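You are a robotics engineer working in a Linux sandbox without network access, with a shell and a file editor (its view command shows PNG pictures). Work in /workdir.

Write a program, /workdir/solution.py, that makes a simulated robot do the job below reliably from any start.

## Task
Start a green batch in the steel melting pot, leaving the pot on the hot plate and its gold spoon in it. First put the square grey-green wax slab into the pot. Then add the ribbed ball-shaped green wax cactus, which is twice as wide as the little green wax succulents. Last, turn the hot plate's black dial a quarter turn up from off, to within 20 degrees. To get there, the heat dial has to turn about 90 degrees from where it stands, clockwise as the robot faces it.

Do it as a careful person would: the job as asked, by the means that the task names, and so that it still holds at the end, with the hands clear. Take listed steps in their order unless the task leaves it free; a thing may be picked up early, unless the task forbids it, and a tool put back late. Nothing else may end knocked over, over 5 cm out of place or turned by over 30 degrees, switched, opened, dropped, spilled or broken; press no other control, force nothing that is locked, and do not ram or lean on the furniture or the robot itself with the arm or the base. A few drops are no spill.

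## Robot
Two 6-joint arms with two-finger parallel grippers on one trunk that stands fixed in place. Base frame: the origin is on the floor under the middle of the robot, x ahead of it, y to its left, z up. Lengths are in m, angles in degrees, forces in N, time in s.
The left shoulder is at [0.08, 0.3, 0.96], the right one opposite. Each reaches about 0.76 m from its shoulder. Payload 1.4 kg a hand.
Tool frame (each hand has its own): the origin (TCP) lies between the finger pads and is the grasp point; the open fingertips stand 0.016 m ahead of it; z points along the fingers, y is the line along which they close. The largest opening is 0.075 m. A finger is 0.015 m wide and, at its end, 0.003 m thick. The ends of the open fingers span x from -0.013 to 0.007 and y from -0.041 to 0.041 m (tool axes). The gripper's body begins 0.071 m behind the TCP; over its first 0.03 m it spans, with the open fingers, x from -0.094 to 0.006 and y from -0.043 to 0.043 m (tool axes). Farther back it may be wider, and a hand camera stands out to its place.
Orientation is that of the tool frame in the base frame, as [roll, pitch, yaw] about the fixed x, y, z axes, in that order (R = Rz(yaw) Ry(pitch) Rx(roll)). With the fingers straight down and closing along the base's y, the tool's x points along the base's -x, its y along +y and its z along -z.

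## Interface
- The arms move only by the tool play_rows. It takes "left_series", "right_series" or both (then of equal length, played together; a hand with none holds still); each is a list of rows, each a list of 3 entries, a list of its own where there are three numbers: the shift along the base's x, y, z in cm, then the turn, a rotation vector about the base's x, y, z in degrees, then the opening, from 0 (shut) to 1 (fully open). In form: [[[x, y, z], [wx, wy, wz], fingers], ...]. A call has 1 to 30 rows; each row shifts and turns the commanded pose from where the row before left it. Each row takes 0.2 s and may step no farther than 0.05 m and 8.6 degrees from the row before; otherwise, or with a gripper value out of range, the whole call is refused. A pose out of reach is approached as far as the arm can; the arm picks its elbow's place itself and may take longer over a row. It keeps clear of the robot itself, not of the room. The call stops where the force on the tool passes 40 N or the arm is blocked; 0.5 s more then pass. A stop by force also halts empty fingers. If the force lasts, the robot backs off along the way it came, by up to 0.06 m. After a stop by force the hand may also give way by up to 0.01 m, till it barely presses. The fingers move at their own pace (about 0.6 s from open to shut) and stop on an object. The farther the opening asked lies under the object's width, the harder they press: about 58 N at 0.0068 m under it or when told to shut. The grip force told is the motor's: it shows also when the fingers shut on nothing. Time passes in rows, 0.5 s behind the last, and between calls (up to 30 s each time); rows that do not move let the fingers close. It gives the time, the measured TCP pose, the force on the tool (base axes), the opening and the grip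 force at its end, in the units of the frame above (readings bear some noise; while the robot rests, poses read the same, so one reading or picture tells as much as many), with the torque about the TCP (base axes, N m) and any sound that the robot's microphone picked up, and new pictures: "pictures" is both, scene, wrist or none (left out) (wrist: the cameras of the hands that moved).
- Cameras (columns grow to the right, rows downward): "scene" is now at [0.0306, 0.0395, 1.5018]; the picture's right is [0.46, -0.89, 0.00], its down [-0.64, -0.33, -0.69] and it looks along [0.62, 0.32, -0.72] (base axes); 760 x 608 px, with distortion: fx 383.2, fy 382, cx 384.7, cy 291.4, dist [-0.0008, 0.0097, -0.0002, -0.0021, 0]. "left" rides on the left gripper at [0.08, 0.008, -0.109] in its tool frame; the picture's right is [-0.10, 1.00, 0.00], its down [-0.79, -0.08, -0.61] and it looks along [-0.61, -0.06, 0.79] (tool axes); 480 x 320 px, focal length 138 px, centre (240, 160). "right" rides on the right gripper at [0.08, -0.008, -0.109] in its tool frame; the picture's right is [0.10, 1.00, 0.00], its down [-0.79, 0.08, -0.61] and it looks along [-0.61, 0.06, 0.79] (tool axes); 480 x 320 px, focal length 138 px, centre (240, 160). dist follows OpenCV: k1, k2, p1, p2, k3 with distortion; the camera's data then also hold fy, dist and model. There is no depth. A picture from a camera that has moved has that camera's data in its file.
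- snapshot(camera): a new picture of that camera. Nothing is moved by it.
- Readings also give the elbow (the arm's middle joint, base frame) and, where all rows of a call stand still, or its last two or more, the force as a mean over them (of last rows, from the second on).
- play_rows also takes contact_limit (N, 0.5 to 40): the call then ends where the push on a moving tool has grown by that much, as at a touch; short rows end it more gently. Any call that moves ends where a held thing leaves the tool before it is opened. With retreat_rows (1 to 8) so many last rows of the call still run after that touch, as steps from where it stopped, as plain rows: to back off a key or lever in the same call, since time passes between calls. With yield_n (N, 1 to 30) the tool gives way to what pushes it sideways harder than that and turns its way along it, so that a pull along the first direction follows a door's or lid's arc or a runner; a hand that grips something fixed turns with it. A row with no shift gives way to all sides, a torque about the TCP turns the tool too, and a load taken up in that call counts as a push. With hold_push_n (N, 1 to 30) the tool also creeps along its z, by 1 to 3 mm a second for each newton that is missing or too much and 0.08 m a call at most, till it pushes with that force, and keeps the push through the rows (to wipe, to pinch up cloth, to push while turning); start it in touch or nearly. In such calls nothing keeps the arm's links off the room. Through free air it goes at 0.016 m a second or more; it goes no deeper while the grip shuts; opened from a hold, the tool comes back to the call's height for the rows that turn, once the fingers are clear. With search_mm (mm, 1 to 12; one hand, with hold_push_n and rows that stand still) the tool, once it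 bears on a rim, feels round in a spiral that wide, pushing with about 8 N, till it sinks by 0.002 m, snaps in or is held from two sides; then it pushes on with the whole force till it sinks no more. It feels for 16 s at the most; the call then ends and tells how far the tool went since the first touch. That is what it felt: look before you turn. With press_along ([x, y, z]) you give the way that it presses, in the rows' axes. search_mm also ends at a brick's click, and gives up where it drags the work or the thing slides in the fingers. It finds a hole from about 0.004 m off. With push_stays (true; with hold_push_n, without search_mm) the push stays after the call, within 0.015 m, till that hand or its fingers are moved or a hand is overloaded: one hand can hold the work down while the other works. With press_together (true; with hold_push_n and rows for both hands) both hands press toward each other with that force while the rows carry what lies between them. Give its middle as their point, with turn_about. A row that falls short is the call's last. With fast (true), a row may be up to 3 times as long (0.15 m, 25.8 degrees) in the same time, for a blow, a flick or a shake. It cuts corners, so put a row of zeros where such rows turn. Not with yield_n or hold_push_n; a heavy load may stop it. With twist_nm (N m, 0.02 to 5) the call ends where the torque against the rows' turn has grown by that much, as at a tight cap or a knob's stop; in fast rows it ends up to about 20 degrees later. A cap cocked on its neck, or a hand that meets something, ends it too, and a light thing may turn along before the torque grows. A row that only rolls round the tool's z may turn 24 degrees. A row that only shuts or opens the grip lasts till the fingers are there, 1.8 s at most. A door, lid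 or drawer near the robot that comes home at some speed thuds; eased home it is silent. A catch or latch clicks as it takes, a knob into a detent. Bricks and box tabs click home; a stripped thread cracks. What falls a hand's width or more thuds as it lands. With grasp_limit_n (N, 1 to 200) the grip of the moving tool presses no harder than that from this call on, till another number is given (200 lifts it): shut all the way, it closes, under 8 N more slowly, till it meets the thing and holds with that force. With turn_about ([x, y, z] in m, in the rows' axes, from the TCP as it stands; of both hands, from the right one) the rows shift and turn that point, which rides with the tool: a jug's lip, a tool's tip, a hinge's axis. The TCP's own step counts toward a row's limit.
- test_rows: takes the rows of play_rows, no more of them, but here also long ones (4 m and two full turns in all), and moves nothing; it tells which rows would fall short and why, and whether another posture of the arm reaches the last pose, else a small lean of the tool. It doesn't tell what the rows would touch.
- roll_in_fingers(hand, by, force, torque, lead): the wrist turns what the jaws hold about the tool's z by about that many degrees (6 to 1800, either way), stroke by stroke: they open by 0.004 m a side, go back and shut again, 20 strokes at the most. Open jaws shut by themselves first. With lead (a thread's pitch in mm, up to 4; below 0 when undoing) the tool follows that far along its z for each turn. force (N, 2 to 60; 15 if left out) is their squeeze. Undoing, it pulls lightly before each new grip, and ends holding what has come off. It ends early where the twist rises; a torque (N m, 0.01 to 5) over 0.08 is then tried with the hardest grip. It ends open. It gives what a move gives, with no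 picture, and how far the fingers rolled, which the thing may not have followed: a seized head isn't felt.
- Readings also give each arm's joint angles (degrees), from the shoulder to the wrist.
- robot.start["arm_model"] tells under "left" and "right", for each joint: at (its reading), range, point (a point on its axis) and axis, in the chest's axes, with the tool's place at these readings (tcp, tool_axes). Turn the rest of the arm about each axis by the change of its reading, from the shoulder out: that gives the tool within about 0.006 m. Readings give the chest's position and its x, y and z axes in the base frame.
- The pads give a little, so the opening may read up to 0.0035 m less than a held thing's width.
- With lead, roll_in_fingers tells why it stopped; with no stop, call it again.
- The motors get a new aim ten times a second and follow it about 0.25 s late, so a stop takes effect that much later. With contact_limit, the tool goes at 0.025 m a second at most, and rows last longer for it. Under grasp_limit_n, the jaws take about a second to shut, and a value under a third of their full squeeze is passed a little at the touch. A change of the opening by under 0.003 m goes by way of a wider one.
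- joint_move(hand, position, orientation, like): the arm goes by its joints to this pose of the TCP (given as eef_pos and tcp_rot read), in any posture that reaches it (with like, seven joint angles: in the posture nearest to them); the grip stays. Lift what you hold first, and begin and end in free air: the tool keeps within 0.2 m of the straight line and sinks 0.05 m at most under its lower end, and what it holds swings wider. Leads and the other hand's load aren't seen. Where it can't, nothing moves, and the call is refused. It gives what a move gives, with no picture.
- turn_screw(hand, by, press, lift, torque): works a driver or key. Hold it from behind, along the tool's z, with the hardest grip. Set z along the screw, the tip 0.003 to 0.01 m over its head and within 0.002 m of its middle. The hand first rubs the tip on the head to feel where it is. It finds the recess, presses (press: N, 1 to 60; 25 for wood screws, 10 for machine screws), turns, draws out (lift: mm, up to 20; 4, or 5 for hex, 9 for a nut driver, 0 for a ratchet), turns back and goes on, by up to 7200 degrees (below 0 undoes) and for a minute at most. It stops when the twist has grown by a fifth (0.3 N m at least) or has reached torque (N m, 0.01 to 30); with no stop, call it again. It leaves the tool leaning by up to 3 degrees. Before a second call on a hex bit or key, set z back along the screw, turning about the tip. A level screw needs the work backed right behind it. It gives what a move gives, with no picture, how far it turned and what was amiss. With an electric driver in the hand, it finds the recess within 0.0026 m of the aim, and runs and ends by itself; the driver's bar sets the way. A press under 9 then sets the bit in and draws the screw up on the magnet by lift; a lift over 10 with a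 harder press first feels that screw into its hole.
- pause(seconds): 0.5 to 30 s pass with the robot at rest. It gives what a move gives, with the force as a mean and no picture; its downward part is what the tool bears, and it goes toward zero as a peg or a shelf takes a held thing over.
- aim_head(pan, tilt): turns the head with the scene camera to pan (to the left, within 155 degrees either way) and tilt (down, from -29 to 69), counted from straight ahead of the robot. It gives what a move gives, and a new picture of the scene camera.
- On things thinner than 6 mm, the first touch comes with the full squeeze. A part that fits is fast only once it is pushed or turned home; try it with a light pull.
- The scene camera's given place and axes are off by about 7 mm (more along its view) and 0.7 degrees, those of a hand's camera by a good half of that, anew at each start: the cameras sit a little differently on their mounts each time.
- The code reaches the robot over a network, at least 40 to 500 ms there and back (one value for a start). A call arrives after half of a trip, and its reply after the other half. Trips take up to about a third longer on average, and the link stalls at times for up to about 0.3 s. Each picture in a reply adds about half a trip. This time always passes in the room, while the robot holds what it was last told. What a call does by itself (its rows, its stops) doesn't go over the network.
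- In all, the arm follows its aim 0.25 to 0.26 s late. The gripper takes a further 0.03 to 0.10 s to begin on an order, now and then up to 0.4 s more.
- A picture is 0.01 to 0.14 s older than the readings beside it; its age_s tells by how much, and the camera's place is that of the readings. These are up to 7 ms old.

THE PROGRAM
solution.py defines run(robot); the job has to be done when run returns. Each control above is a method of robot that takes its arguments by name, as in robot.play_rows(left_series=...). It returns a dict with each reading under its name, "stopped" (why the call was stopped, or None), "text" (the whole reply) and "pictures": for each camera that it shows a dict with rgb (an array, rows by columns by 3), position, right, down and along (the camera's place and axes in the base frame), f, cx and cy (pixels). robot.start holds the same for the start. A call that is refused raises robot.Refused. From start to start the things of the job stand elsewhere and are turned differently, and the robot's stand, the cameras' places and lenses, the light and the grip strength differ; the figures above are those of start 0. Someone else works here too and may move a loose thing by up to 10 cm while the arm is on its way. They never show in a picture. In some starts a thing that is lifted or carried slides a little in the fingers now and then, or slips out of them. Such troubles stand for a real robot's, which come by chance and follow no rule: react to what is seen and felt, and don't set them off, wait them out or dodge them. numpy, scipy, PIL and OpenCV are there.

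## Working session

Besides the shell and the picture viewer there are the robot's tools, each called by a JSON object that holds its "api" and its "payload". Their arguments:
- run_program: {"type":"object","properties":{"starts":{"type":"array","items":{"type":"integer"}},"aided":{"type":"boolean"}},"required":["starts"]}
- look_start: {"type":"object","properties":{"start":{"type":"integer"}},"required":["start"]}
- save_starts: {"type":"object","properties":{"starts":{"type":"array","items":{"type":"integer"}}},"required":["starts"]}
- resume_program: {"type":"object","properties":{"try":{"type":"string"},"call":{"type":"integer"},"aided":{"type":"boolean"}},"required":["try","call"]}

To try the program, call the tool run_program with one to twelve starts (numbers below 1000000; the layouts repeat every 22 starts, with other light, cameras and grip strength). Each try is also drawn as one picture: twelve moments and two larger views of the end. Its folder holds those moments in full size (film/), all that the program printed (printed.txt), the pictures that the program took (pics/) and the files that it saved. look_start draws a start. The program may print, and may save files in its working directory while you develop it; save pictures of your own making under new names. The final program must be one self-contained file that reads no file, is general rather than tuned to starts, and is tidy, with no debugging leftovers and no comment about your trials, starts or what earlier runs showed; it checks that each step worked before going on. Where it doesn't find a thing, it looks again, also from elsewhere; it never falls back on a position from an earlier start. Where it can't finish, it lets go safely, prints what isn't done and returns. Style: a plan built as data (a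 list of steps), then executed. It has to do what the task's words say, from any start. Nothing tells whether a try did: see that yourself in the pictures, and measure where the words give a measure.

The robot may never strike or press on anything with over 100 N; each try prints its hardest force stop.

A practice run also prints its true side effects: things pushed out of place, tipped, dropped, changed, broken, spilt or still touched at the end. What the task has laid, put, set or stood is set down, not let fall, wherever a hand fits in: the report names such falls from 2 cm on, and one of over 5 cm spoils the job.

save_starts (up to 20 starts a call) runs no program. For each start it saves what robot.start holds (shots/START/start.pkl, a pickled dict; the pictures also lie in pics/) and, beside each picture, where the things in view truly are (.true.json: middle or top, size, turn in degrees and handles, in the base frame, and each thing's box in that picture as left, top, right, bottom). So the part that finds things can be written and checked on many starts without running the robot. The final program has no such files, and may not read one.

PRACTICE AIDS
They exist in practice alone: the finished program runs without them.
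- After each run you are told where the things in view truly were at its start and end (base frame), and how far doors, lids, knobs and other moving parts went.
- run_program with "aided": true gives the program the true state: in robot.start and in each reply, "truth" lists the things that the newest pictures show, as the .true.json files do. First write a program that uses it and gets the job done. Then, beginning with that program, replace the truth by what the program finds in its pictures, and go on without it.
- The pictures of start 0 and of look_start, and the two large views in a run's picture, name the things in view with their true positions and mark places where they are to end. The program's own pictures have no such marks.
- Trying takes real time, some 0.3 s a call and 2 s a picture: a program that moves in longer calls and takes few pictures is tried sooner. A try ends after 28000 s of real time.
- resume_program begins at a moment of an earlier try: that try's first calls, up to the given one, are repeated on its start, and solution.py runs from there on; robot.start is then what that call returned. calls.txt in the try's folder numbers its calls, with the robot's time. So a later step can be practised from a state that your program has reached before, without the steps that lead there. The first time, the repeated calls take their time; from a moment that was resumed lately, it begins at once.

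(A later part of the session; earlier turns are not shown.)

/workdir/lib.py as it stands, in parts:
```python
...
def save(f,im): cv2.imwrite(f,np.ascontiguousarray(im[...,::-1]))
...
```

{"api": "run_program", "payload": {"starts": [2200,2201,2202,2203,2204,2205,2206,2207,2208,2209,2210]}}

```text
start 2200: the program ran to its end; ended at 349 s after 205 calls; force stops 0; side effects: none; picture: runs/027_start2200/film.png
truly, at the start (base frame, m): grey-green wax slab middle [0.509, 0.085, 0.759], turned -45.0 degrees; steel melting pot middle [0.726, 0.212, 0.849], turned -43.0 degrees; green wax cactus middle [0.511, 0.448, 0.764], turned -37.0 degrees; heat dial middle [0.716, 0.103, 0.778], turned to 0.0 degrees (shut 0.0, open 252.0); pink heart mould middle [0.442, 0.384, 0.756], turned -42.0 degrees; seven-cup succulent mould middle [0.3, 0.494, 0.836], turned -35.0 degrees; rose-shaped wax succulent middle [0.579, 0.342, 0.759], turned -45.0 degrees; pointed wax succulent middle [0.601, 0.321, 0.758], turned -45.0 degrees; tool case lid middle [0.352, 0.529, 0.815], turned to -0.0 degrees (shut 0.0, open 100.0); flat daisy mould middle [0.59, 0.221, 0.755], turned -32.0 degrees; black plastic spacer middle [0.484, 0.502, 0.753], turned -129.0 degrees; white tool case middle [0.352, 0.529, 0.778], turned -45.0 degrees; tulip glass of sage hearts middle [0.627, 0.362, 0.777], turned -11.0 degrees; plump-leaved wax succulent middle [0.632, 0.31, 0.757], turned -45.0 degrees; plain white heart tealight middle [0.523, 0.503, 0.764], turned -45.0 degrees; plain white heart tealight middle [0.461, 0.527, 0.764], turned -45.0 degrees
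truly, at the end (base frame, m): steel melting pot middle [0.726, 0.213, 0.849], turned -43.0 degrees; green wax cactus middle [0.756, 0.19, 0.853], turned -148.0 degrees; heat dial middle [0.716, 0.103, 0.778], turned to 90.2 degrees (shut 0.0, open 252.0); white tissue middle [0.657, -0.203, 0.794], its own corners [[0.62, -0.227, 0.772], [0.653, -0.244, 0.779], [0.7, -0.181, 0.784], [0.67, -0.171, 0.763]], 47% lying open; vanilla oil bottle cap middle [0.389, 0.757, 1.055], turned -135.0 degrees; seven-cup succulent mould middle [0.3, 0.494, 0.836], turned -35.0 degrees; vanilla oil bottle middle [0.389, 0.757, 1.018], turned -135.0 degrees; gloves box middle [0.626, -0.457, 0.752], turned -34.0 degrees; steel weighing dish middle [0.477, 0.704, 1.01], turned -45.0 degrees; blue silicone tub middle [0.377, 0.582, 0.838], turned -45.0 degrees; tool case lid middle [0.352, 0.529, 0.815], turned to -0.0 degrees (shut 0.0, open 100.0); dye chips box middle [0.667, -0.495, 0.791], turned -56.0 degrees; power strip middle [0.725, -0.266, 0.767], turned -62.0 degrees; cotton wicks box middle [0.72, -0.274, 0.737], turned -37.0 degrees; kitchen scale tare button middle [0.19, 0.572, 0.769], slid to -0.0 (shut 0.0, open 0.002); hot plate plug middle [0.746, -0.241, 0.794], turned -62.0 degrees
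truly, parts that move: heat dial turns from 0 (shut) to 252 (open) degrees: 0 at the start, 0 to 90.2 on the way, 90.2 at the end; tool case lid turns from 0 (shut) to 100 (open) degrees: -0 at the start, -0 to -0 on the way, -0 at the end; kitchen scale tare button slides from 0 (shut) to 2 (open) mm: -0 at the start, -0 to -0 on the way, -0 at the end
Trying again, because the wax cactus slipped out.
Trying again, because the wax cactus slipped out.
Done.

start 2201: the program ran to its end; ended at 179 s after 113 calls; force stops 0; side effects: none; picture: runs/027_start2201/film.png
truly, at the start (base frame, m): grey-green wax slab middle [0.403, 0.12, 0.759], turned -45.0 degrees; steel melting pot middle [0.62, 0.248, 0.849], turned -43.0 degrees; green wax cactus middle [0.405, 0.483, 0.764], turned -37.0 degrees; heat dial middle [0.61, 0.138, 0.778], turned to 0.0 degrees (shut 0.0, open 252.0); lime wax heart middle [0.466, 0.419, 0.81], turned -156.0 degrees; lime wax heart middle [0.479, 0.415, 0.803], turned 122.0 degrees; flat daisy mould middle [0.484, 0.256, 0.755], turned -32.0 degrees; rose-shaped wax succulent middle [0.473, 0.378, 0.759], turned -45.0 degrees; pointed wax succulent middle [0.495, 0.356, 0.758], turned -45.0 degrees; lime wax heart middle [0.478, 0.435, 0.808], turned 72.0 degrees; tulip glass of lime hearts middle [0.478, 0.423, 0.777], turned 6.0 degrees; pink heart mould middle [0.336, 0.419, 0.756], turned -42.0 degrees; plump-leaved wax succulent middle [0.526, 0.346, 0.757], turned -45.0 degrees; ochre wax heart middle [0.437, 0.435, 0.754], turned 155.0 degrees; tulip glass of sage hearts middle [0.521, 0.397, 0.777], turned -11.0 degrees; bead-leaved wax succulent middle [0.55, 0.33, 0.757], turned -45.0 degrees
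truly, at the end (base frame, m): grey-green wax slab middle [0.647, 0.222, 0.829], turned -17.0 degrees; steel melting pot middle [0.62, 0.248, 0.849], turned -43.0 degrees; green wax cactus middle [0.64, 0.22, 0.853], turned -73.0 degrees; heat dial middle [0.61, 0.138, 0.778], turned to 95.2 degrees (shut 0.0, open 252.0); gloves box middle [0.52, -0.422, 0.752], turned -34.0 degrees; white tissue middle [0.551, -0.167, 0.794], its own corners [[0.514, -0.192, 0.772], [0.547, -0.209, 0.779], [0.594, -0.146, 0.784], [0.564, -0.136, 0.763]], 47% lying open; dye chips box middle [0.561, -0.459, 0.791], turned -56.0 degrees; power strip middle [0.619, -0.23, 0.767], turned -62.0 degrees; cotton wicks box middle [0.614, -0.239, 0.737], turned -37.0 degrees; hot plate plug middle [0.64, -0.205, 0.794], turned -62.0 degrees; steel weighing dish middle [0.371, 0.739, 1.01], turned -45.0 degrees; scrap of wrapping film middle [0.616, -0.15, 0.763], turned -38.0 degrees; seven-cup succulent mould middle [0.194, 0.529, 0.836], turned -35.0 degrees; red power switch middle [0.674, -0.201, 0.785], turned to 11.0 degrees (shut -11.0, open 11.0); blue silicone tub middle [0.271, 0.617, 0.838], turned -45.0 degrees; tool case lid middle [0.246, 0.564, 0.815], turned to -0.0 degrees (shut 0.0, open 100.0)
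truly, parts that move: heat dial turns from 0 (shut) to 252 (open) degrees: 0 at the start, 0 to 95.2 on the way, 95.2 at the end; red power switch turns from -11 (shut) to 11 (open) degrees: 11 at the start, 11 to 11 on the way, 11 at the end; tool case lid turns from 0 (shut) to 100 (open) degrees: -0 at the start, -0 to -0 on the way, -0 at the end
Done.

start 2202: the program ran to its end; ended at 201 s after 131 calls; force stops 0; side effects: none; picture: runs/027_start2202/film.png
truly, at the start (base frame, m): grey-green wax slab middle [0.438, 0.085, 0.759], turned -45.0 degrees; steel melting pot middle [0.656, 0.212, 0.849], turned -43.0 degrees; green wax cactus middle [0.44, 0.448, 0.764], turned -37.0 degrees; heat dial middle [0.645, 0.103, 0.778], turned to 0.0 degrees (shut 0.0, open 252.0); pink heart mould middle [0.371, 0.384, 0.756], turned -42.0 degrees; rose-shaped wax succulent middle [0.508, 0.342, 0.759], turned -45.0 degrees; ochre wax heart middle [0.472, 0.399, 0.754], turned 155.0 degrees; sage wax heart middle [0.546, 0.359, 0.803], turned 144.0 degrees; tulip glass of lime hearts middle [0.513, 0.387, 0.777], turned 6.0 degrees; pointed wax succulent middle [0.531, 0.321, 0.758], turned -45.0 degrees; flat daisy mould middle [0.519, 0.221, 0.755], turned -32.0 degrees; tulip glass of sage hearts middle [0.556, 0.362, 0.777], turned -11.0 degrees; orange daisy glass candle middle [0.499, 0.436, 0.771], turned -45.0 degrees; plump-leaved wax succulent middle [0.562, 0.31, 0.757], turned -45.0 degrees; white tissue middle [0.586, -0.203, 0.794], its own corners [[0.549, -0.227, 0.772], [0.582, -0.244, 0.779], [0.629, -0.181, 0.784], [0.599, -0.171, 0.763]], 47% lying open; bead-leaved wax succulent middle [0.586, 0.294, 0.757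], turned -45.0 degrees
truly, at the end (base frame, m): grey-green wax slab middle [0.677, 0.188, 0.837], turned -21.0 degrees; steel melting pot middle [0.656, 0.212, 0.849], turned -43.0 degrees; green wax cactus middle [0.662, 0.196, 0.856], turned -83.0 degrees; heat dial middle [0.645, 0.103, 0.778], turned to 88.7 degrees (shut 0.0, open 252.0); white tissue middle [0.586, -0.203, 0.794], its own corners [[0.549, -0.227, 0.772], [0.582, -0.244, 0.779], [0.629, -0.181, 0.784], [0.599, -0.171, 0.763]], 47% lying open; gloves box middle [0.555, -0.457, 0.752], turned -34.0 degrees; power strip middle [0.654, -0.266, 0.767], turned -62.0 degrees; steel weighing dish middle [0.407, 0.704, 1.01], turned -45.0 degrees; dye chips box middle [0.596, -0.495, 0.791], turned -56.0 degrees; cotton wicks box middle [0.649, -0.274, 0.737], turned -37.0 degrees; hot plate plug middle [0.675, -0.241, 0.794], turned -62.0 degrees; scrap of wrapping film middle [0.652, -0.186, 0.763], turned -38.0 degrees; seven-cup succulent mould middle [0.229, 0.494, 0.836], turned -35.0 degrees; blue silicone tub middle [0.306, 0.582, 0.838], turned -45.0 degrees; tool case lid middle [0.282, 0.529, 0.815], turned to -0.0 degrees (shut 0.0, open 100.0); red power switch middle [0.709, -0.237, 0.785], turned to 11.0 degrees (shut -11.0, open 11.0)
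truly, parts that move: heat dial turns from 0 (shut) to 252 (open) degrees: 0 at the start, 0 to 88.7 on the way, 88.7 at the end; tool case lid turns from 0 (shut) to 100 (open) degrees: -0 at the start, -0 to -0 on the way, -0 at the end; red power switch turns from -11 (shut) to 11 (open) degrees: 11 at the start, 11 to 11 on the way, 11 at the end
Done.

start 2203: the program ran to its end; ended at 224 s after 162 calls; force stops 0; side effects: none; picture: runs/027_start2203/film.png
truly, at the start (base frame, m): grey-green wax slab middle [0.474, 0.049, 0.759], turned -45.0 degrees; steel melting pot middle [0.691, 0.177, 0.849], turned -43.0 degrees; green wax cactus middle [0.476, 0.412, 0.764], turned -37.0 degrees; heat dial middle [0.68, 0.067, 0.778], turned to 0.0 degrees (shut 0.0, open 252.0); pink heart mould middle [0.407, 0.349, 0.756], turned -42.0 degrees; lime wax heart middle [0.537, 0.349, 0.81], turned -156.0 degrees; lime wax heart middle [0.55, 0.344, 0.803], turned 122.0 degrees; ochre wax heart middle [0.508, 0.364, 0.754], turned 155.0 degrees; tulip glass of lime hearts middle [0.548, 0.352, 0.777], turned 6.0 degrees; rose-shaped wax succulent middle [0.544, 0.307, 0.759], turned -45.0 degrees; sage wax heart middle [0.581, 0.324, 0.803], turned 144.0 degrees; orange daisy glass candle middle [0.534, 0.401, 0.771], turned -45.0 degrees; pointed wax succulent middle [0.566, 0.285, 0.758], turned -45.0 degrees; seven-cup succulent mould middle [0.264, 0.458, 0.836], turned -35.0 degrees; black plastic spacer middle [0.449, 0.467, 0.753], turned -129.0 degrees; tool case lid middle [0.317, 0.493, 0.815], turned to -0.0 degrees (shut 0.0, open 100.0)
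truly, at the end (base frame, m): grey-green wax slab middle [0.716, 0.151, 0.829], turned -19.0 degrees; steel melting pot middle [0.691, 0.177, 0.849], turned -43.0 degrees; green wax cactus middle [0.716, 0.152, 0.853], turned -75.0 degrees; heat dial middle [0.68, 0.067, 0.778], turned to 87.2 degrees (shut 0.0, open 252.0); white tissue middle [0.621, -0.238, 0.794], its own corners [[0.585, -0.262, 0.772], [0.617, -0.28, 0.779], [0.664, -0.216, 0.784], [0.634, -0.207, 0.763]], 47% lying open; steel weighing dish middle [0.442, 0.668, 1.01], turned -45.0 degrees; seven-cup succulent mould middle [0.264, 0.458, 0.836], turned -35.0 degrees; gloves box middle [0.591, -0.492, 0.752], turned -34.0 degrees; blue silicone tub middle [0.342, 0.547, 0.838], turned -45.0 degrees; power strip middle [0.69, -0.301, 0.767], turned -62.0 degrees; tool case lid middle [0.317, 0.493, 0.815], turned to -0.0 degrees (shut 0.0, open 100.0); cotton wicks box middle [0.684, -0.31, 0.737], turned -37.0 degrees; hot plate plug middle [0.711, -0.276, 0.794], turned -62.0 degrees; dye chips box middle [0.631, -0.53, 0.791], turned -56.0 degrees; red power switch middle [0.745, -0.272, 0.785], turned to 11.0 degrees (shut -11.0, open 11.0); white tool case middle [0.317, 0.494, 0.778], turned -45.0 degrees
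truly, parts that move: heat dial turns from 0 (shut) to 252 (open) degrees: 0 at the start, 0 to 87.2 on the way, 87.2 at the end; tool case lid turns from 0 (shut) to 100 (open) degrees: -0 at the start, -0 to -0 on the way, -0 at the end; red power switch turns from -11 (shut) to 11 (open) degrees: 11 at the start, 11 to 11 on the way, 11 at the end
Done.

start 2204: the program ran to its end; ended at 181 s after 125 calls; force stops 0; side effects: none; picture: runs/027_start2204/film.png
truly, at the start (base frame, m): grey-green wax slab middle [0.384, 0.009, 0.759], turned -136.0 degrees; steel melting pot middle [0.684, 0.187, 0.849], turned -36.0 degrees; green wax cactus middle [0.44, 0.448, 0.764], turned -37.0 degrees; heat dial middle [0.645, 0.103, 0.778], turned to 0.0 degrees (shut 0.0, open 252.0); pink heart mould middle [0.371, 0.384, 0.756], turned -42.0 degrees; rose-shaped wax succulent middle [0.508, 0.342, 0.759], turned -45.0 degrees; sage wax heart middle [0.546, 0.359, 0.803], turned 144.0 degrees; ochre wax heart middle [0.472, 0.399, 0.754], turned 155.0 degrees; tulip glass of lime hearts middle [0.513, 0.387, 0.777], turned 6.0 degrees; pointed wax succulent middle [0.531, 0.321, 0.758], turned -45.0 degrees; sage wax heart middle [0.557, 0.352, 0.801], turned -144.0 degrees; flat daisy mould middle [0.519, 0.221, 0.755], turned -32.0 degrees; tulip glass of sage hearts middle [0.556, 0.362, 0.777], turned -11.0 degrees; orange daisy glass candle middle [0.499, 0.436, 0.771], turned -45.0 degrees; plump-leaved wax succulent middle [0.562, 0.31, 0.757], turned -45.0 degrees; bead-leaved wax succulent middle [0.586, 0.294, 0.757], turned -45.0 degrees
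truly, at the end (base frame, m): steel melting pot middle [0.683, 0.187, 0.849], turned -35.0 degrees; green wax cactus middle [0.714, 0.162, 0.853], turned -72.0 degrees; heat dial middle [0.645, 0.103, 0.778], turned to 87.5 degrees (shut 0.0, open 252.0); white tissue middle [0.586, -0.203, 0.794], its own corners [[0.549, -0.227, 0.772], [0.582, -0.244, 0.779], [0.629, -0.181, 0.784], [0.599, -0.171, 0.763]], 47% lying open; gloves box middle [0.555, -0.457, 0.752], turned -34.0 degrees; steel weighing dish middle [0.407, 0.704, 1.01], turned -45.0 degrees; seven-cup succulent mould middle [0.229, 0.494, 0.836], turned -35.0 degrees; power strip middle [0.654, -0.266, 0.767], turned -62.0 degrees; cotton wicks box middle [0.649, -0.274, 0.737], turned -37.0 degrees; dye chips box middle [0.596, -0.495, 0.791], turned -56.0 degrees; blue silicone tub middle [0.306, 0.582, 0.838], turned -45.0 degrees; hot plate plug middle [0.675, -0.241, 0.794], turned -62.0 degrees; tool case lid middle [0.282, 0.529, 0.815], turned to -0.0 degrees (shut 0.0, open 100.0); scrap of wrapping film middle [0.652, -0.186, 0.763], turned -38.0 degrees; red power switch middle [0.709, -0.237, 0.785], turned to 11.0 degrees (shut -11.0, open 11.0); white tool case middle [0.281, 0.529, 0.778], turned -45.0 degrees
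truly, parts that move: heat dial turns from 0 (shut) to 252 (open) degrees: 0 at the start, 0 to 87.5 on the way, 87.5 at the end; tool case lid turns from 0 (shut) to 100 (open) degrees: -0 at the start, -0 to -0 on the way, -0 at the end; red power switch turns from -11 (shut) to 11 (open) degrees: 11 at the start, 11 to 11 on the way, 11 at the end
Done.

start 2205: the program ran to its end; ended at 202 s after 124 calls; force stops 0; side effects: none; picture: runs/027_start2205/film.png
truly, at the start (base frame, m): grey-green wax slab middle [0.438, 0.085, 0.759], turned -45.0 degrees; steel melting pot middle [0.656, 0.212, 0.849], turned -43.0 degrees; green wax cactus middle [0.44, 0.448, 0.764], turned -37.0 degrees; heat dial middle [0.645, 0.103, 0.778], turned to 0.0 degrees (shut 0.0, open 252.0); pink heart mould middle [0.371, 0.384, 0.756], turned -42.0 degrees; rose-shaped wax succulent middle [0.508, 0.342, 0.759], turned -45.0 degrees; sage wax heart middle [0.546, 0.359, 0.803], turned 144.0 degrees; ochre wax heart middle [0.472, 0.399, 0.754], turned 155.0 degrees; tulip glass of lime hearts middle [0.513, 0.387, 0.777], turned 6.0 degrees; pointed wax succulent middle [0.531, 0.321, 0.758], turned -45.0 degrees; sage wax heart middle [0.557, 0.352, 0.801], turned -144.0 degrees; flat daisy mould middle [0.519, 0.221, 0.755], turned -32.0 degrees; tulip glass of sage hearts middle [0.556, 0.362, 0.777], turned -11.0 degrees; orange daisy glass candle middle [0.499, 0.436, 0.771], turned -45.0 degrees; plump-leaved wax succulent middle [0.562, 0.31, 0.757], turned -45.0 degrees; bead-leaved wax succulent middle [0.586, 0.294, 0.757], turned -45.0 degrees
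truly, at the end (base frame, m): grey-green wax slab middle [0.678, 0.186, 0.834], turned -8.0 degrees; steel melting pot middle [0.656, 0.212, 0.849], turned -43.0 degrees; green wax cactus middle [0.683, 0.186, 0.86], turned -74.0 degrees; heat dial middle [0.645, 0.103, 0.778], turned to 86.4 degrees (shut 0.0, open 252.0); white tissue middle [0.586, -0.203, 0.794], its own corners [[0.549, -0.227, 0.772], [0.582, -0.244, 0.779], [0.629, -0.181, 0.784], [0.599, -0.171, 0.763]], 47% lying open; gloves box middle [0.555, -0.457, 0.752], turned -34.0 degrees; steel weighing dish middle [0.407, 0.704, 1.01], turned -45.0 degrees; power strip middle [0.654, -0.266, 0.767], turned -62.0 degrees; seven-cup succulent mould middle [0.229, 0.494, 0.836], turned -35.0 degrees; dye chips box middle [0.596, -0.495, 0.791], turned -56.0 degrees; cotton wicks box middle [0.649, -0.274, 0.737], turned -37.0 degrees; blue silicone tub middle [0.306, 0.582, 0.838], turned -45.0 degrees; hot plate plug middle [0.675, -0.241, 0.794], turned -62.0 degrees; scrap of wrapping film middle [0.652, -0.186, 0.763], turned -38.0 degrees; tool case lid middle [0.282, 0.529, 0.815], turned to -0.0 degrees (shut 0.0, open 100.0); red power switch middle [0.709, -0.237, 0.785], turned to 11.0 degrees (shut -11.0, open 11.0)
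truly, parts that move: heat dial turns from 0 (shut) to 252 (open) degrees: 0 at the start, 0 to 86.4 on the way, 86.4 at the end; tool case lid turns from 0 (shut) to 100 (open) degrees: -0 at the start, -0 to -0 on the way, -0 at the end; red power switch turns from -11 (shut) to 11 (open) degrees: 11 at the start, 11 to 11 on the way, 11 at the end
Done.

start 2206: the program ran to its end; ended at 239 s after 159 calls; force stops 0; side effects: none; picture: runs/027_start2206/film.png
truly, at the start (base frame, m): grey-green wax slab middle [0.474, 0.12, 0.759], turned -45.0 degrees; steel melting pot middle [0.691, 0.248, 0.849], turned -43.0 degrees; green wax cactus middle [0.476, 0.483, 0.764], turned -37.0 degrees; heat dial middle [0.68, 0.138, 0.778], turned to 0.0 degrees (shut 0.0, open 252.0); pink heart mould middle [0.407, 0.419, 0.756], turned -42.0 degrees; flat daisy mould middle [0.554, 0.256, 0.755], turned -32.0 degrees; ochre wax heart middle [0.508, 0.435, 0.754], turned 155.0 degrees; pointed wax succulent middle [0.566, 0.356, 0.758], turned -45.0 degrees; tulip glass of lime hearts middle [0.548, 0.423, 0.777], turned 6.0 degrees; plump-leaved wax succulent middle [0.597, 0.346, 0.757], turned -45.0 degrees; tulip glass of sage hearts middle [0.592, 0.397, 0.777], turned -11.0 degrees; orange daisy glass candle middle [0.534, 0.472, 0.771], turned -45.0 degrees; small flower mould middle [0.578, 0.178, 0.756], turned -20.0 degrees; bead-leaved wax succulent middle [0.621, 0.33, 0.757], turned -45.0 degrees; gloves box middle [0.591, -0.422, 0.752], turned -34.0 degrees; seven-cup succulent mould middle [0.264, 0.529, 0.836], turned -35.0 degrees
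truly, at the end (base frame, m): grey-green wax slab middle [0.713, 0.221, 0.834], turned -9.0 degrees; steel melting pot middle [0.691, 0.248, 0.849], turned -43.0 degrees; green wax cactus middle [0.719, 0.221, 0.86], turned -79.0 degrees; heat dial middle [0.68, 0.138, 0.778], turned to 88.6 degrees (shut 0.0, open 252.0); gloves box middle [0.591, -0.422, 0.752], turned -34.0 degrees; white tissue middle [0.621, -0.167, 0.794], its own corners [[0.585, -0.192, 0.772], [0.617, -0.209, 0.779], [0.664, -0.146, 0.784], [0.634, -0.136, 0.763]], 47% lying open; seven-cup succulent mould middle [0.264, 0.529, 0.836], turned -35.0 degrees; dye chips box middle [0.631, -0.459, 0.791], turned -56.0 degrees; power strip middle [0.69, -0.23, 0.767], turned -62.0 degrees; cotton wicks box middle [0.684, -0.239, 0.737], turned -37.0 degrees; tool case lid middle [0.317, 0.564, 0.815], turned to -0.0 degrees (shut 0.0, open 100.0); steel weighing dish middle [0.442, 0.739, 1.01], turned -45.0 degrees; blue silicone tub middle [0.342, 0.617, 0.838], turned -45.0 degrees; hot plate plug middle [0.711, -0.205, 0.794], turned -62.0 degrees; white tool case middle [0.317, 0.564, 0.778], turned -45.0 degrees; kitchen scale tare button middle [0.155, 0.607, 0.769], slid to -0.0 (shut 0.0, open 0.002)
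truly, parts that move: heat dial turns from 0 (shut) to 252 (open) degrees: 0 at the start, 0 to 88.6 on the way, 88.6 at the end; tool case lid turns from 0 (shut) to 100 (open) degrees: -0 at the start, -0 to -0 on the way, -0 at the end; kitchen scale tare button slides from 0 (shut) to 2 (open) mm: -0 at the start, -0 to -0 on the way, -0 at the end
Done.

start 2207: the program ran to its end; ended at 182 s after 132 calls; force stops 0; side effects: none; picture: runs/027_start2207/film.png
truly, at the start (base frame, m): grey-green wax slab middle [0.438, 0.085, 0.759], turned -45.0 degrees; steel melting pot middle [0.656, 0.212, 0.849], turned -43.0 degrees; green wax cactus middle [0.44, 0.448, 0.764], turned -37.0 degrees; heat dial middle [0.645, 0.103, 0.778], turned to 0.0 degrees (shut 0.0, open 252.0); pink heart mould middle [0.371, 0.384, 0.756], turned -42.0 degrees; rose-shaped wax succulent middle [0.508, 0.342, 0.759], turned -45.0 degrees; sage wax heart middle [0.546, 0.359, 0.803], turned 144.0 degrees; ochre wax heart middle [0.472, 0.399, 0.754], turned 155.0 degrees; tulip glass of lime hearts middle [0.513, 0.387, 0.777], turned 6.0 degrees; pointed wax succulent middle [0.531, 0.321, 0.758], turned -45.0 degrees; sage wax heart middle [0.557, 0.352, 0.801], turned -144.0 degrees; flat daisy mould middle [0.519, 0.221, 0.755], turned -32.0 degrees; tulip glass of sage hearts middle [0.556, 0.362, 0.777], turned -11.0 degrees; orange daisy glass candle middle [0.499, 0.436, 0.771], turned -45.0 degrees; plump-leaved wax succulent middle [0.562, 0.31, 0.757], turned -45.0 degrees; bead-leaved wax succulent middle [0.586, 0.294, 0.757], turned -45.0 degrees
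truly, at the end (base frame, m): steel melting pot middle [0.655, 0.212, 0.849], turned -43.0 degrees; green wax cactus middle [0.675, 0.183, 0.853], turned -73.0 degrees; heat dial middle [0.645, 0.103, 0.778], turned to 85.0 degrees (shut 0.0, open 252.0); white tissue middle [0.586, -0.203, 0.794], its own corners [[0.549, -0.227, 0.772], [0.582, -0.244, 0.779], [0.629, -0.181, 0.784], [0.599, -0.171, 0.763]], 47% lying open; gloves box middle [0.555, -0.457, 0.752], turned -34.0 degrees; steel weighing dish middle [0.407, 0.704, 1.01], turned -45.0 degrees; seven-cup succulent mould middle [0.229, 0.494, 0.836], turned -35.0 degrees; power strip middle [0.654, -0.266, 0.767], turned -62.0 degrees; blue silicone tub middle [0.306, 0.582, 0.838], turned -45.0 degrees; dye chips box middle [0.596, -0.495, 0.791], turned -56.0 degrees; cotton wicks box middle [0.649, -0.274, 0.737], turned -37.0 degrees; tool case lid middle [0.282, 0.529, 0.815], turned to -0.0 degrees (shut 0.0, open 100.0); hot plate plug middle [0.675, -0.241, 0.794], turned -62.0 degrees; red power switch middle [0.709, -0.237, 0.785], turned to 11.0 degrees (shut -11.0, open 11.0); white tool case middle [0.281, 0.529, 0.778], turned -45.0 degrees; kitchen scale tare button middle [0.12, 0.572, 0.769], slid to -0.0 (shut 0.0, open 0.002)
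truly, parts that move: heat dial turns from 0 (shut) to 252 (open) degrees: 0 at the start, 0 to 85 on the way, 85 at the end; tool case lid turns from 0 (shut) to 100 (open) degrees: -0 at the start, -0 to -0 on the way, -0 at the end; red power switch turns from -11 (shut) to 11 (open) degrees: 11 at the start, 11 to 11 on the way, 11 at the end; kitchen scale tare button slides from 0 (shut) to 2 (open) mm: -0 at the start, -0 to -0 on the way, -0 at the end
Done.

start 2208: the program ran to its end; ended at 179 s after 125 calls; force stops 0; side effects: none; picture: runs/027_start2208/film.png
truly, at the start (base frame, m): grey-green wax slab middle [0.474, 0.049, 0.759], turned -45.0 degrees; steel melting pot middle [0.691, 0.177, 0.849], turned -43.0 degrees; green wax cactus middle [0.476, 0.412, 0.764], turned -37.0 degrees; heat dial middle [0.68, 0.067, 0.778], turned to 0.0 degrees (shut 0.0, open 252.0); pink heart mould middle [0.407, 0.349, 0.756], turned -42.0 degrees; lime wax heart middle [0.537, 0.349, 0.81], turned -156.0 degrees; ochre wax heart middle [0.508, 0.364, 0.754], turned 155.0 degrees; lime wax heart middle [0.549, 0.365, 0.808], turned 72.0 degrees; tulip glass of lime hearts middle [0.548, 0.352, 0.777], turned 6.0 degrees; rose-shaped wax succulent middle [0.544, 0.307, 0.759], turned -45.0 degrees; sage wax heart middle [0.581, 0.324, 0.803], turned 144.0 degrees; orange daisy glass candle middle [0.534, 0.401, 0.771], turned -45.0 degrees; seven-cup succulent mould middle [0.264, 0.458, 0.836], turned -35.0 degrees; pointed wax succulent middle [0.566, 0.285, 0.758], turned -45.0 degrees; tool case lid middle [0.317, 0.493, 0.815], turned to -0.0 degrees (shut 0.0, open 100.0); black plastic spacer middle [0.449, 0.467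, 0.753], turned -129.0 degrees
truly, at the end (base frame, m): grey-green wax slab middle [0.714, 0.151, 0.834], turned -17.0 degrees; steel melting pot middle [0.691, 0.177, 0.849], turned -43.0 degrees; green wax cactus middle [0.711, 0.158, 0.857], turned -80.0 degrees; heat dial middle [0.68, 0.067, 0.778], turned to 85.1 degrees (shut 0.0, open 252.0); vanilla oil bottle cap middle [0.354, 0.721, 1.055], turned -135.0 degrees; white tissue middle [0.621, -0.238, 0.794], its own corners [[0.585, -0.262, 0.772], [0.617, -0.28, 0.779], [0.664, -0.216, 0.784], [0.634, -0.207, 0.763]], 47% lying open; vanilla oil bottle middle [0.354, 0.721, 1.018], turned -135.0 degrees; steel weighing dish middle [0.442, 0.668, 1.01], turned -45.0 degrees; gloves box middle [0.591, -0.492, 0.752], turned -34.0 degrees; power strip middle [0.69, -0.301, 0.767], turned -62.0 degrees; seven-cup succulent mould middle [0.264, 0.458, 0.836], turned -35.0 degrees; cotton wicks box middle [0.684, -0.31, 0.737], turned -37.0 degrees; blue silicone tub middle [0.342, 0.547, 0.838], turned -45.0 degrees; hot plate plug middle [0.711, -0.276, 0.794], turned -62.0 degrees; dye chips box middle [0.631, -0.53, 0.791], turned -56.0 degrees; tool case lid middle [0.317, 0.493, 0.815], turned to -0.0 degrees (shut 0.0, open 100.0)
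truly, parts that move: heat dial turns from 0 (shut) to 252 (open) degrees: 0 at the start, 0 to 85.1 on the way, 85.1 at the end; tool case lid turns from 0 (shut) to 100 (open) degrees: -0 at the start, -0 to -0 on the way, -0 at the end
Done.

start 2209: the program ran to its end; ended at 206 s after 143 calls; force stops 0; side effects: none; picture: runs/027_start2209/film.png
truly, at the start (base frame, m): grey-green wax slab middle [0.474, 0.049, 0.759], turned -45.0 degrees; steel melting pot middle [0.691, 0.177, 0.849], turned -43.0 degrees; green wax cactus middle [0.476, 0.412, 0.764], turned -37.0 degrees; heat dial middle [0.68, 0.067, 0.778], turned to 0.0 degrees (shut 0.0, open 252.0); pink heart mould middle [0.407, 0.349, 0.756], turned -42.0 degrees; lime wax heart middle [0.537, 0.349, 0.81], turned -156.0 degrees; ochre wax heart middle [0.508, 0.364, 0.754], turned 155.0 degrees; lime wax heart middle [0.549, 0.365, 0.808], turned 72.0 degrees; tulip glass of lime hearts middle [0.548, 0.352, 0.777], turned 6.0 degrees; rose-shaped wax succulent middle [0.544, 0.307, 0.759], turned -45.0 degrees; sage wax heart middle [0.581, 0.324, 0.803], turned 144.0 degrees; orange daisy glass candle middle [0.534, 0.401, 0.771], turned -45.0 degrees; seven-cup succulent mould middle [0.264, 0.458, 0.836], turned -35.0 degrees; pointed wax succulent middle [0.566, 0.285, 0.758], turned -45.0 degrees; black plastic spacer middle [0.449, 0.467, 0.753], turned -129.0 degrees; tool case lid middle [0.317, 0.493, 0.815], turned to -0.0 degrees (shut 0.0, open 100.0)
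truly, at the end (base frame, m): grey-green wax slab middle [0.713, 0.15, 0.835], turned -3.0 degrees; steel melting pot middle [0.691, 0.177, 0.849], turned -43.0 degrees; green wax cactus middle [0.702, 0.152, 0.856], turned -75.0 degrees; heat dial middle [0.68, 0.067, 0.778], turned to 91.1 degrees (shut 0.0, open 252.0); white tissue middle [0.621, -0.238, 0.794], its own corners [[0.585, -0.262, 0.772], [0.617, -0.28, 0.779], [0.664, -0.216, 0.784], [0.634, -0.207, 0.763]], 47% lying open; vanilla oil bottle middle [0.354, 0.721, 1.018], turned -135.0 degrees; steel weighing dish middle [0.442, 0.668, 1.01], turned -45.0 degrees; gloves box middle [0.591, -0.492, 0.752], turned -34.0 degrees; seven-cup succulent mould middle [0.264, 0.458, 0.836], turned -35.0 degrees; power strip middle [0.69, -0.301, 0.767], turned -62.0 degrees; blue silicone tub middle [0.342, 0.547, 0.838], turned -45.0 degrees; cotton wicks box middle [0.684, -0.31, 0.737], turned -37.0 degrees; hot plate plug middle [0.711, -0.276, 0.794], turned -62.0 degrees; tool case lid middle [0.317, 0.493, 0.815], turned to -0.0 degrees (shut 0.0, open 100.0); dye chips box middle [0.631, -0.53, 0.791], turned -56.0 degrees; red power switch middle [0.745, -0.272, 0.785], turned to 11.0 degrees (shut -11.0, open 11.0)
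truly, parts that move: heat dial turns from 0 (shut) to 252 (open) degrees: 0 at the start, 0 to 91.1 on the way, 91.1 at the end; tool case lid turns from 0 (shut) to 100 (open) degrees: -0 at the start, -0 to -0 on the way, -0 at the end; red power switch turns from -11 (shut) to 11 (open) degrees: 11 at the start, 11 to 11 on the way, 11 at the end; kitchen scale tare button slides from 0 (shut) to 2 (open) mm: -0 at the start, -0 to -0 on the way, -0 at the end
Done.

start 2210: the program ran to its end; ended at 206 s after 143 calls; force stops 0; side effects: none; picture: runs/027_start2210/film.png
truly, at the start (base frame, m): grey-green wax slab middle [0.438, 0.085, 0.759], turned -45.0 degrees; steel melting pot middle [0.656, 0.212, 0.849], turned -43.0 degrees; green wax cactus middle [0.44, 0.448, 0.764], turned -37.0 degrees; heat dial middle [0.645, 0.103, 0.778], turned to 0.0 degrees (shut 0.0, open 252.0); pink heart mould middle [0.371, 0.384, 0.756], turned -42.0 degrees; rose-shaped wax succulent middle [0.508, 0.342, 0.759], turned -45.0 degrees; sage wax heart middle [0.546, 0.359, 0.803], turned 144.0 degrees; ochre wax heart middle [0.472, 0.399, 0.754], turned 155.0 degrees; tulip glass of lime hearts middle [0.513, 0.387, 0.777], turned 6.0 degrees; pointed wax succulent middle [0.531, 0.321, 0.758], turned -45.0 degrees; sage wax heart middle [0.557, 0.352, 0.801], turned -144.0 degrees; flat daisy mould middle [0.519, 0.221, 0.755], turned -32.0 degrees; tulip glass of sage hearts middle [0.556, 0.362, 0.777], turned -11.0 degrees; orange daisy glass candle middle [0.499, 0.436, 0.771], turned -45.0 degrees; plump-leaved wax succulent middle [0.562, 0.31, 0.757], turned -45.0 degrees; bead-leaved wax succulent middle [0.586,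 0.294, 0.757], turned -45.0 degrees
truly, at the end (base frame, m): grey-green wax slab middle [0.678, 0.187, 0.834], turned -15.0 degrees; steel melting pot middle [0.656, 0.212, 0.849], turned -43.0 degrees; green wax cactus middle [0.679, 0.186, 0.858], turned -73.0 degrees; heat dial middle [0.645, 0.103, 0.778], turned to 88.0 degrees (shut 0.0, open 252.0); white tissue middle [0.586, -0.203, 0.794], its own corners [[0.549, -0.227, 0.772], [0.582, -0.244, 0.779], [0.629, -0.181, 0.784], [0.599, -0.171, 0.763]], 47% lying open; gloves box middle [0.555, -0.457, 0.752], turned -34.0 degrees; steel weighing dish middle [0.407, 0.704, 1.01], turned -45.0 degrees; power strip middle [0.654, -0.266, 0.767], turned -62.0 degrees; dye chips box middle [0.596, -0.495, 0.791], turned -56.0 degrees; cotton wicks box middle [0.649, -0.274, 0.737], turned -37.0 degrees; hot plate plug middle [0.675, -0.241, 0.794], turned -62.0 degrees; seven-cup succulent mould middle [0.229, 0.494, 0.836], turned -35.0 degrees; scrap of wrapping film middle [0.652, -0.186, 0.763], turned -38.0 degrees; blue silicone tub middle [0.306, 0.582, 0.838], turned -45.0 degrees; tool case lid middle [0.282, 0.529, 0.815], turned to -0.0 degrees (shut 0.0, open 100.0); red power switch middle [0.709, -0.237, 0.785], turned to 11.0 degrees (shut -11.0, open 11.0)
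truly, parts that move: heat dial turns from 0 (shut) to 252 (open) degrees: 0 at the start, 0 to 88 on the way, 88 at the end; tool case lid turns from 0 (shut) to 100 (open) degrees: -0 at the start, -0 to -0 on the way, -0 at the end; red power switch turns from -11 (shut) to 11 (open) degrees: 11 at the start, 11 to 11 on the way, 11 at the end
Done.
```

View /workdir/runs/027_start2200/film.png

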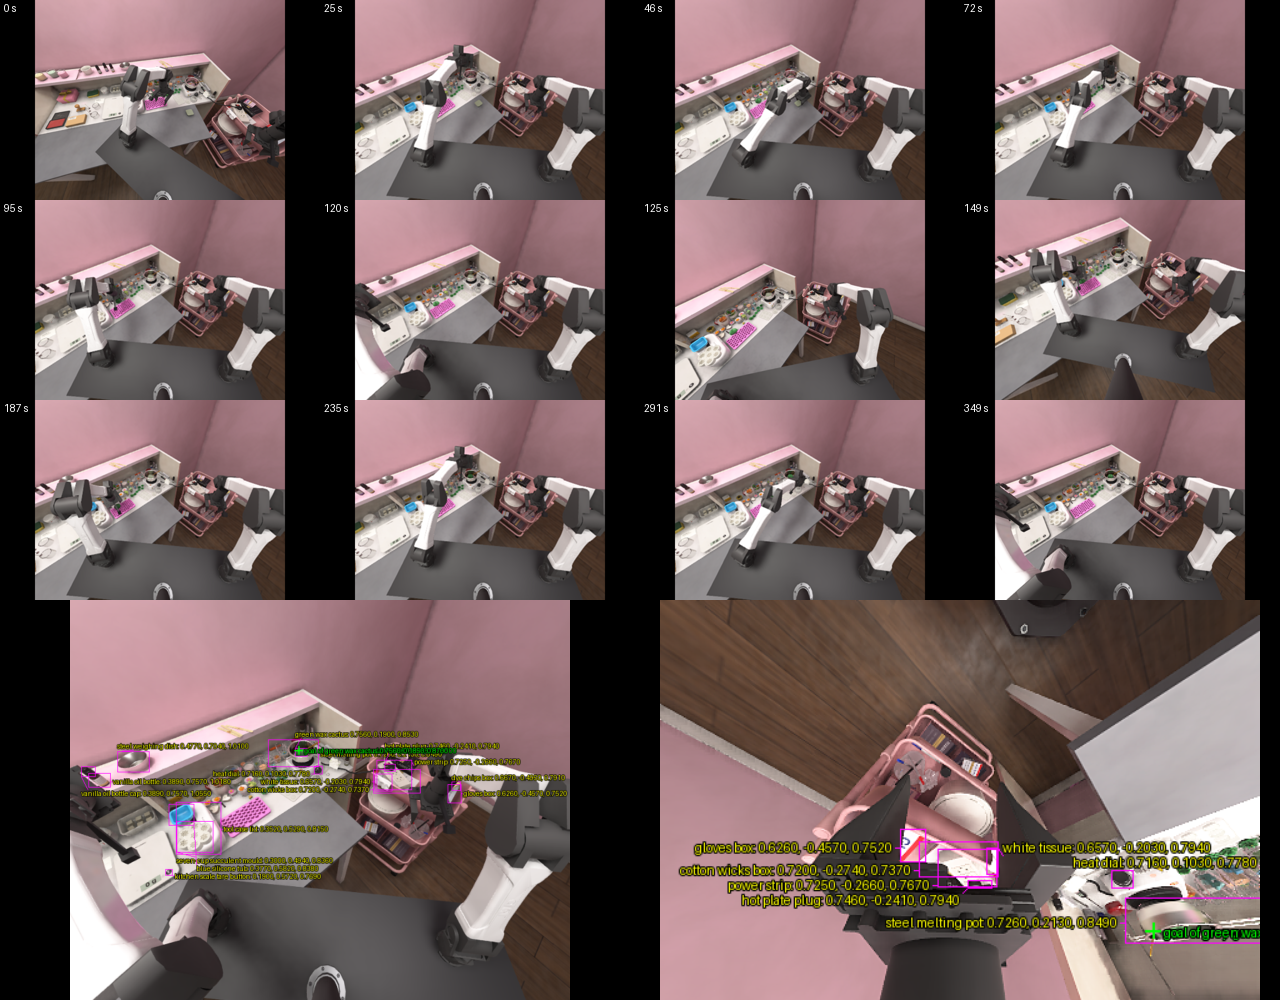

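```bash
cd /workdir/runs/027_start2200 && ls . film pics | head -120; cat printed.txt; cut -c1-170 calls.txt | sed -n 45,175p
```

```text
.:
calls.txt
film
film.png
pics
printed.txt
solution.py

film:
00_0s.png
01_25s.png
02_46s.png
03_72s.png
04_95s.png
05_120s.png
06_125s.png
07_149s.png
08_187s.png
09_235s.png
10_291s.png
11_349s.png

pics:
000_left.json
000_left.png
000_right.json
000_right.png
000_scene.json
000_scene.png
005_left.json
005_left.png
007_left.json
007_left.png
008_scene.json
008_scene.png
011_left.json
011_left.png
013_left.json
013_left.png
016_left.json
016_left.png
021_left.json
021_left.png
026_left.json
026_left.png
036_left.json
036_left.png
040_left.json
040_left.png
043_left.json
043_left.png
058_left.json
058_left.png
063_left.json
063_left.png
066_left.json
066_left.png
077_left.json
077_left.png
082_left.json
082_left.png
086_scene.json
086_scene.png
087_scene.json
087_scene.png
088_scene.json
088_scene.png
089_scene.json
089_scene.png
091_left.json
091_left.png
096_left.json
096_left.png
098_left.json
098_left.png
112_left.json
112_left.png
118_left.json
118_left.png
120_scene.json
120_scene.png
124_left.json
124_left.png
128_left.json
128_left.png
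139_left.json
139_left.png
143_left.json
143_left.png
147_left.json
147_left.png
160_left.json
160_left.png
163_left.json
163_left.png
165_left.json
165_left.png
170_left.json
170_left.png
177_left.json
177_left.png
188_left.json
188_left.png
199_left.json
199_left.png
207_left.json
207_left.png
215_left.json
215_left.png
228_left.json
228_left.png
236_left.json
236_left.png
Trying again, because the wax cactus slipped out.
Trying again, because the wax cactus slipped out.
Done.
45 77.5 s play_rows
46 77.8 s snapshot
47 80.3 s play_rows
48 84.3 s play_rows
49 86.3 s play_rows
50 86.7 s snapshot
51 89.5 s play_rows
52 89.8 s snapshot
53 92.3 s play_rows
54 94.0 s play_rows
55 95.2 s play_rows
56 96.2 s play_rows
57 98.7 s play_rows
58 100.5 s play_rows
59 101.9 s play_rows
60 104.0 s play_rows
61 104.4 s snapshot
62 107.2 s play_rows
63 108.7 s play_rows
64 112.7 s play_rows
65 113.0 s snapshot
66 119.9 s play_rows
67 121.2 s aim_head
68 123.0 s aim_head
69 124.9 s aim_head
70 126.8 s aim_head
71 131.1 s play_rows
72 131.4 s snapshot
73 134.3 s play_rows
74 135.7 s play_rows
75 137.9 s play_rows
76 138.2 s snapshot
77 141.1 s play_rows
78 141.4 s snapshot
79 143.4 s play_rows
80 145.0 s play_rows
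81 146.3 s play_rows
82 147.6 s play_rows
83 148.9 s play_rows
84 150.0 s play_rows
85 152.8 s play_rows
86 154.6 s play_rows
87 156.0 s play_rows
88 158.1 s play_rows
89 158.6 s snapshot
90 160.8 s play_rows
91 162.3 s play_rows
92 163.7 s play_rows
93 167.8 s play_rows
94 168.0 s snapshot
95 174.8 s play_rows
96 176.3 s aim_head
97 178.2 s play_rows
98 181.4 s play_rows
99 183.4 s play_rows
100 183.7 s snapshot
101 186.6 s play_rows
102 187.8 s play_rows
103 188.1 s snapshot
104 190.0 s play_rows
105 191.7 s play_rows
106 192.9 s play_rows
107 194.1 s play_rows
108 195.2 s play_rows
109 197.9 s play_rows
110 199.7 s play_rows
111 201.1 s play_rows
112 203.2 s play_rows
113 203.6 s snapshot
114 205.6 s play_rows
115 210.5 s play_rows
116 210.8 s snapshot
117 215.1 s play_rows
118 216.3 s play_rows
119 217.6 s play_rows
120 217.9 s snapshot
121 220.3 s play_rows
122 221.9 s play_rows
123 223.1 s play_rows
124 224.4 s play_rows
125 225.7 s play_rows
126 227.7 s play_rows
127 229.1 s play_rows
128 230.5 s play_rows
129 232.8 s play_rows
130 234.6 s play_rows
131 235.0 s snapshot
132 238.3 s play_rows
133 239.9 s play_rows
134 240.2 s snapshot
135 244.5 s play_rows
136 244.9 s snapshot
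137 247.1 s play_rows
138 248.3 s play_rows
139 249.5 s play_rows
140 249.8 s snapshot
141 251.8 s play_rows
142 253.0 s play_rows
143 254.4 s play_rows
144 256.0 s play_rows
145 257.4 s play_rows
146 259.0 s play_rows
147 259.3 s snapshot
148 261.3 s play_rows
149 262.5 s play_rows
150 264.1 s play_rows
151 265.9 s play_rows
152 267.6 s play_rows
153 269.2 s play_rows
154 270.6 s play_rows
155 271.8 s play_rows
156 273.1 s play_rows
157 273.4 s snapshot
158 275.4 s play_rows
159 276.7 s play_rows
160 278.5 s play_rows
161 280.3 s play_rows
162 282.0 s play_rows
163 283.6 s play_rows
164 284.8 s play_rows
165 286.0 s play_rows
166 287.2 s play_rows
167 287.5 s snapshot
168 289.5 s play_rows
169 290.7 s play_rows
170 292.4 s play_rows
171 294.2 s play_rows
172 295.8 s play_rows
173 297.4 s play_rows
174 297.7 s snapshot
175 299.6 s play_rows
```

```bash
cd /workdir/runs/027_start2200/pics && python - <<'E'
from PIL import Image, ImageDraw
ids=[58,63,66,77,82,91,96,98,112,118,124,128,139,143,147,160]
W,H=400,267
s=Image.new('RGB',(4*W,4*H))
for k,i in enumerate(ids):
    im=Image.open('%03d_left.png'%i).convert('RGB').resize((W,H)); ImageDraw.Draw(im).text((4,4),str(i),fill=(255,255,0))
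    s.paste(im,((k%4)*W,(k//4)*H))
s.save('/tmp/a.png')
E
```

```text
(no output)
```

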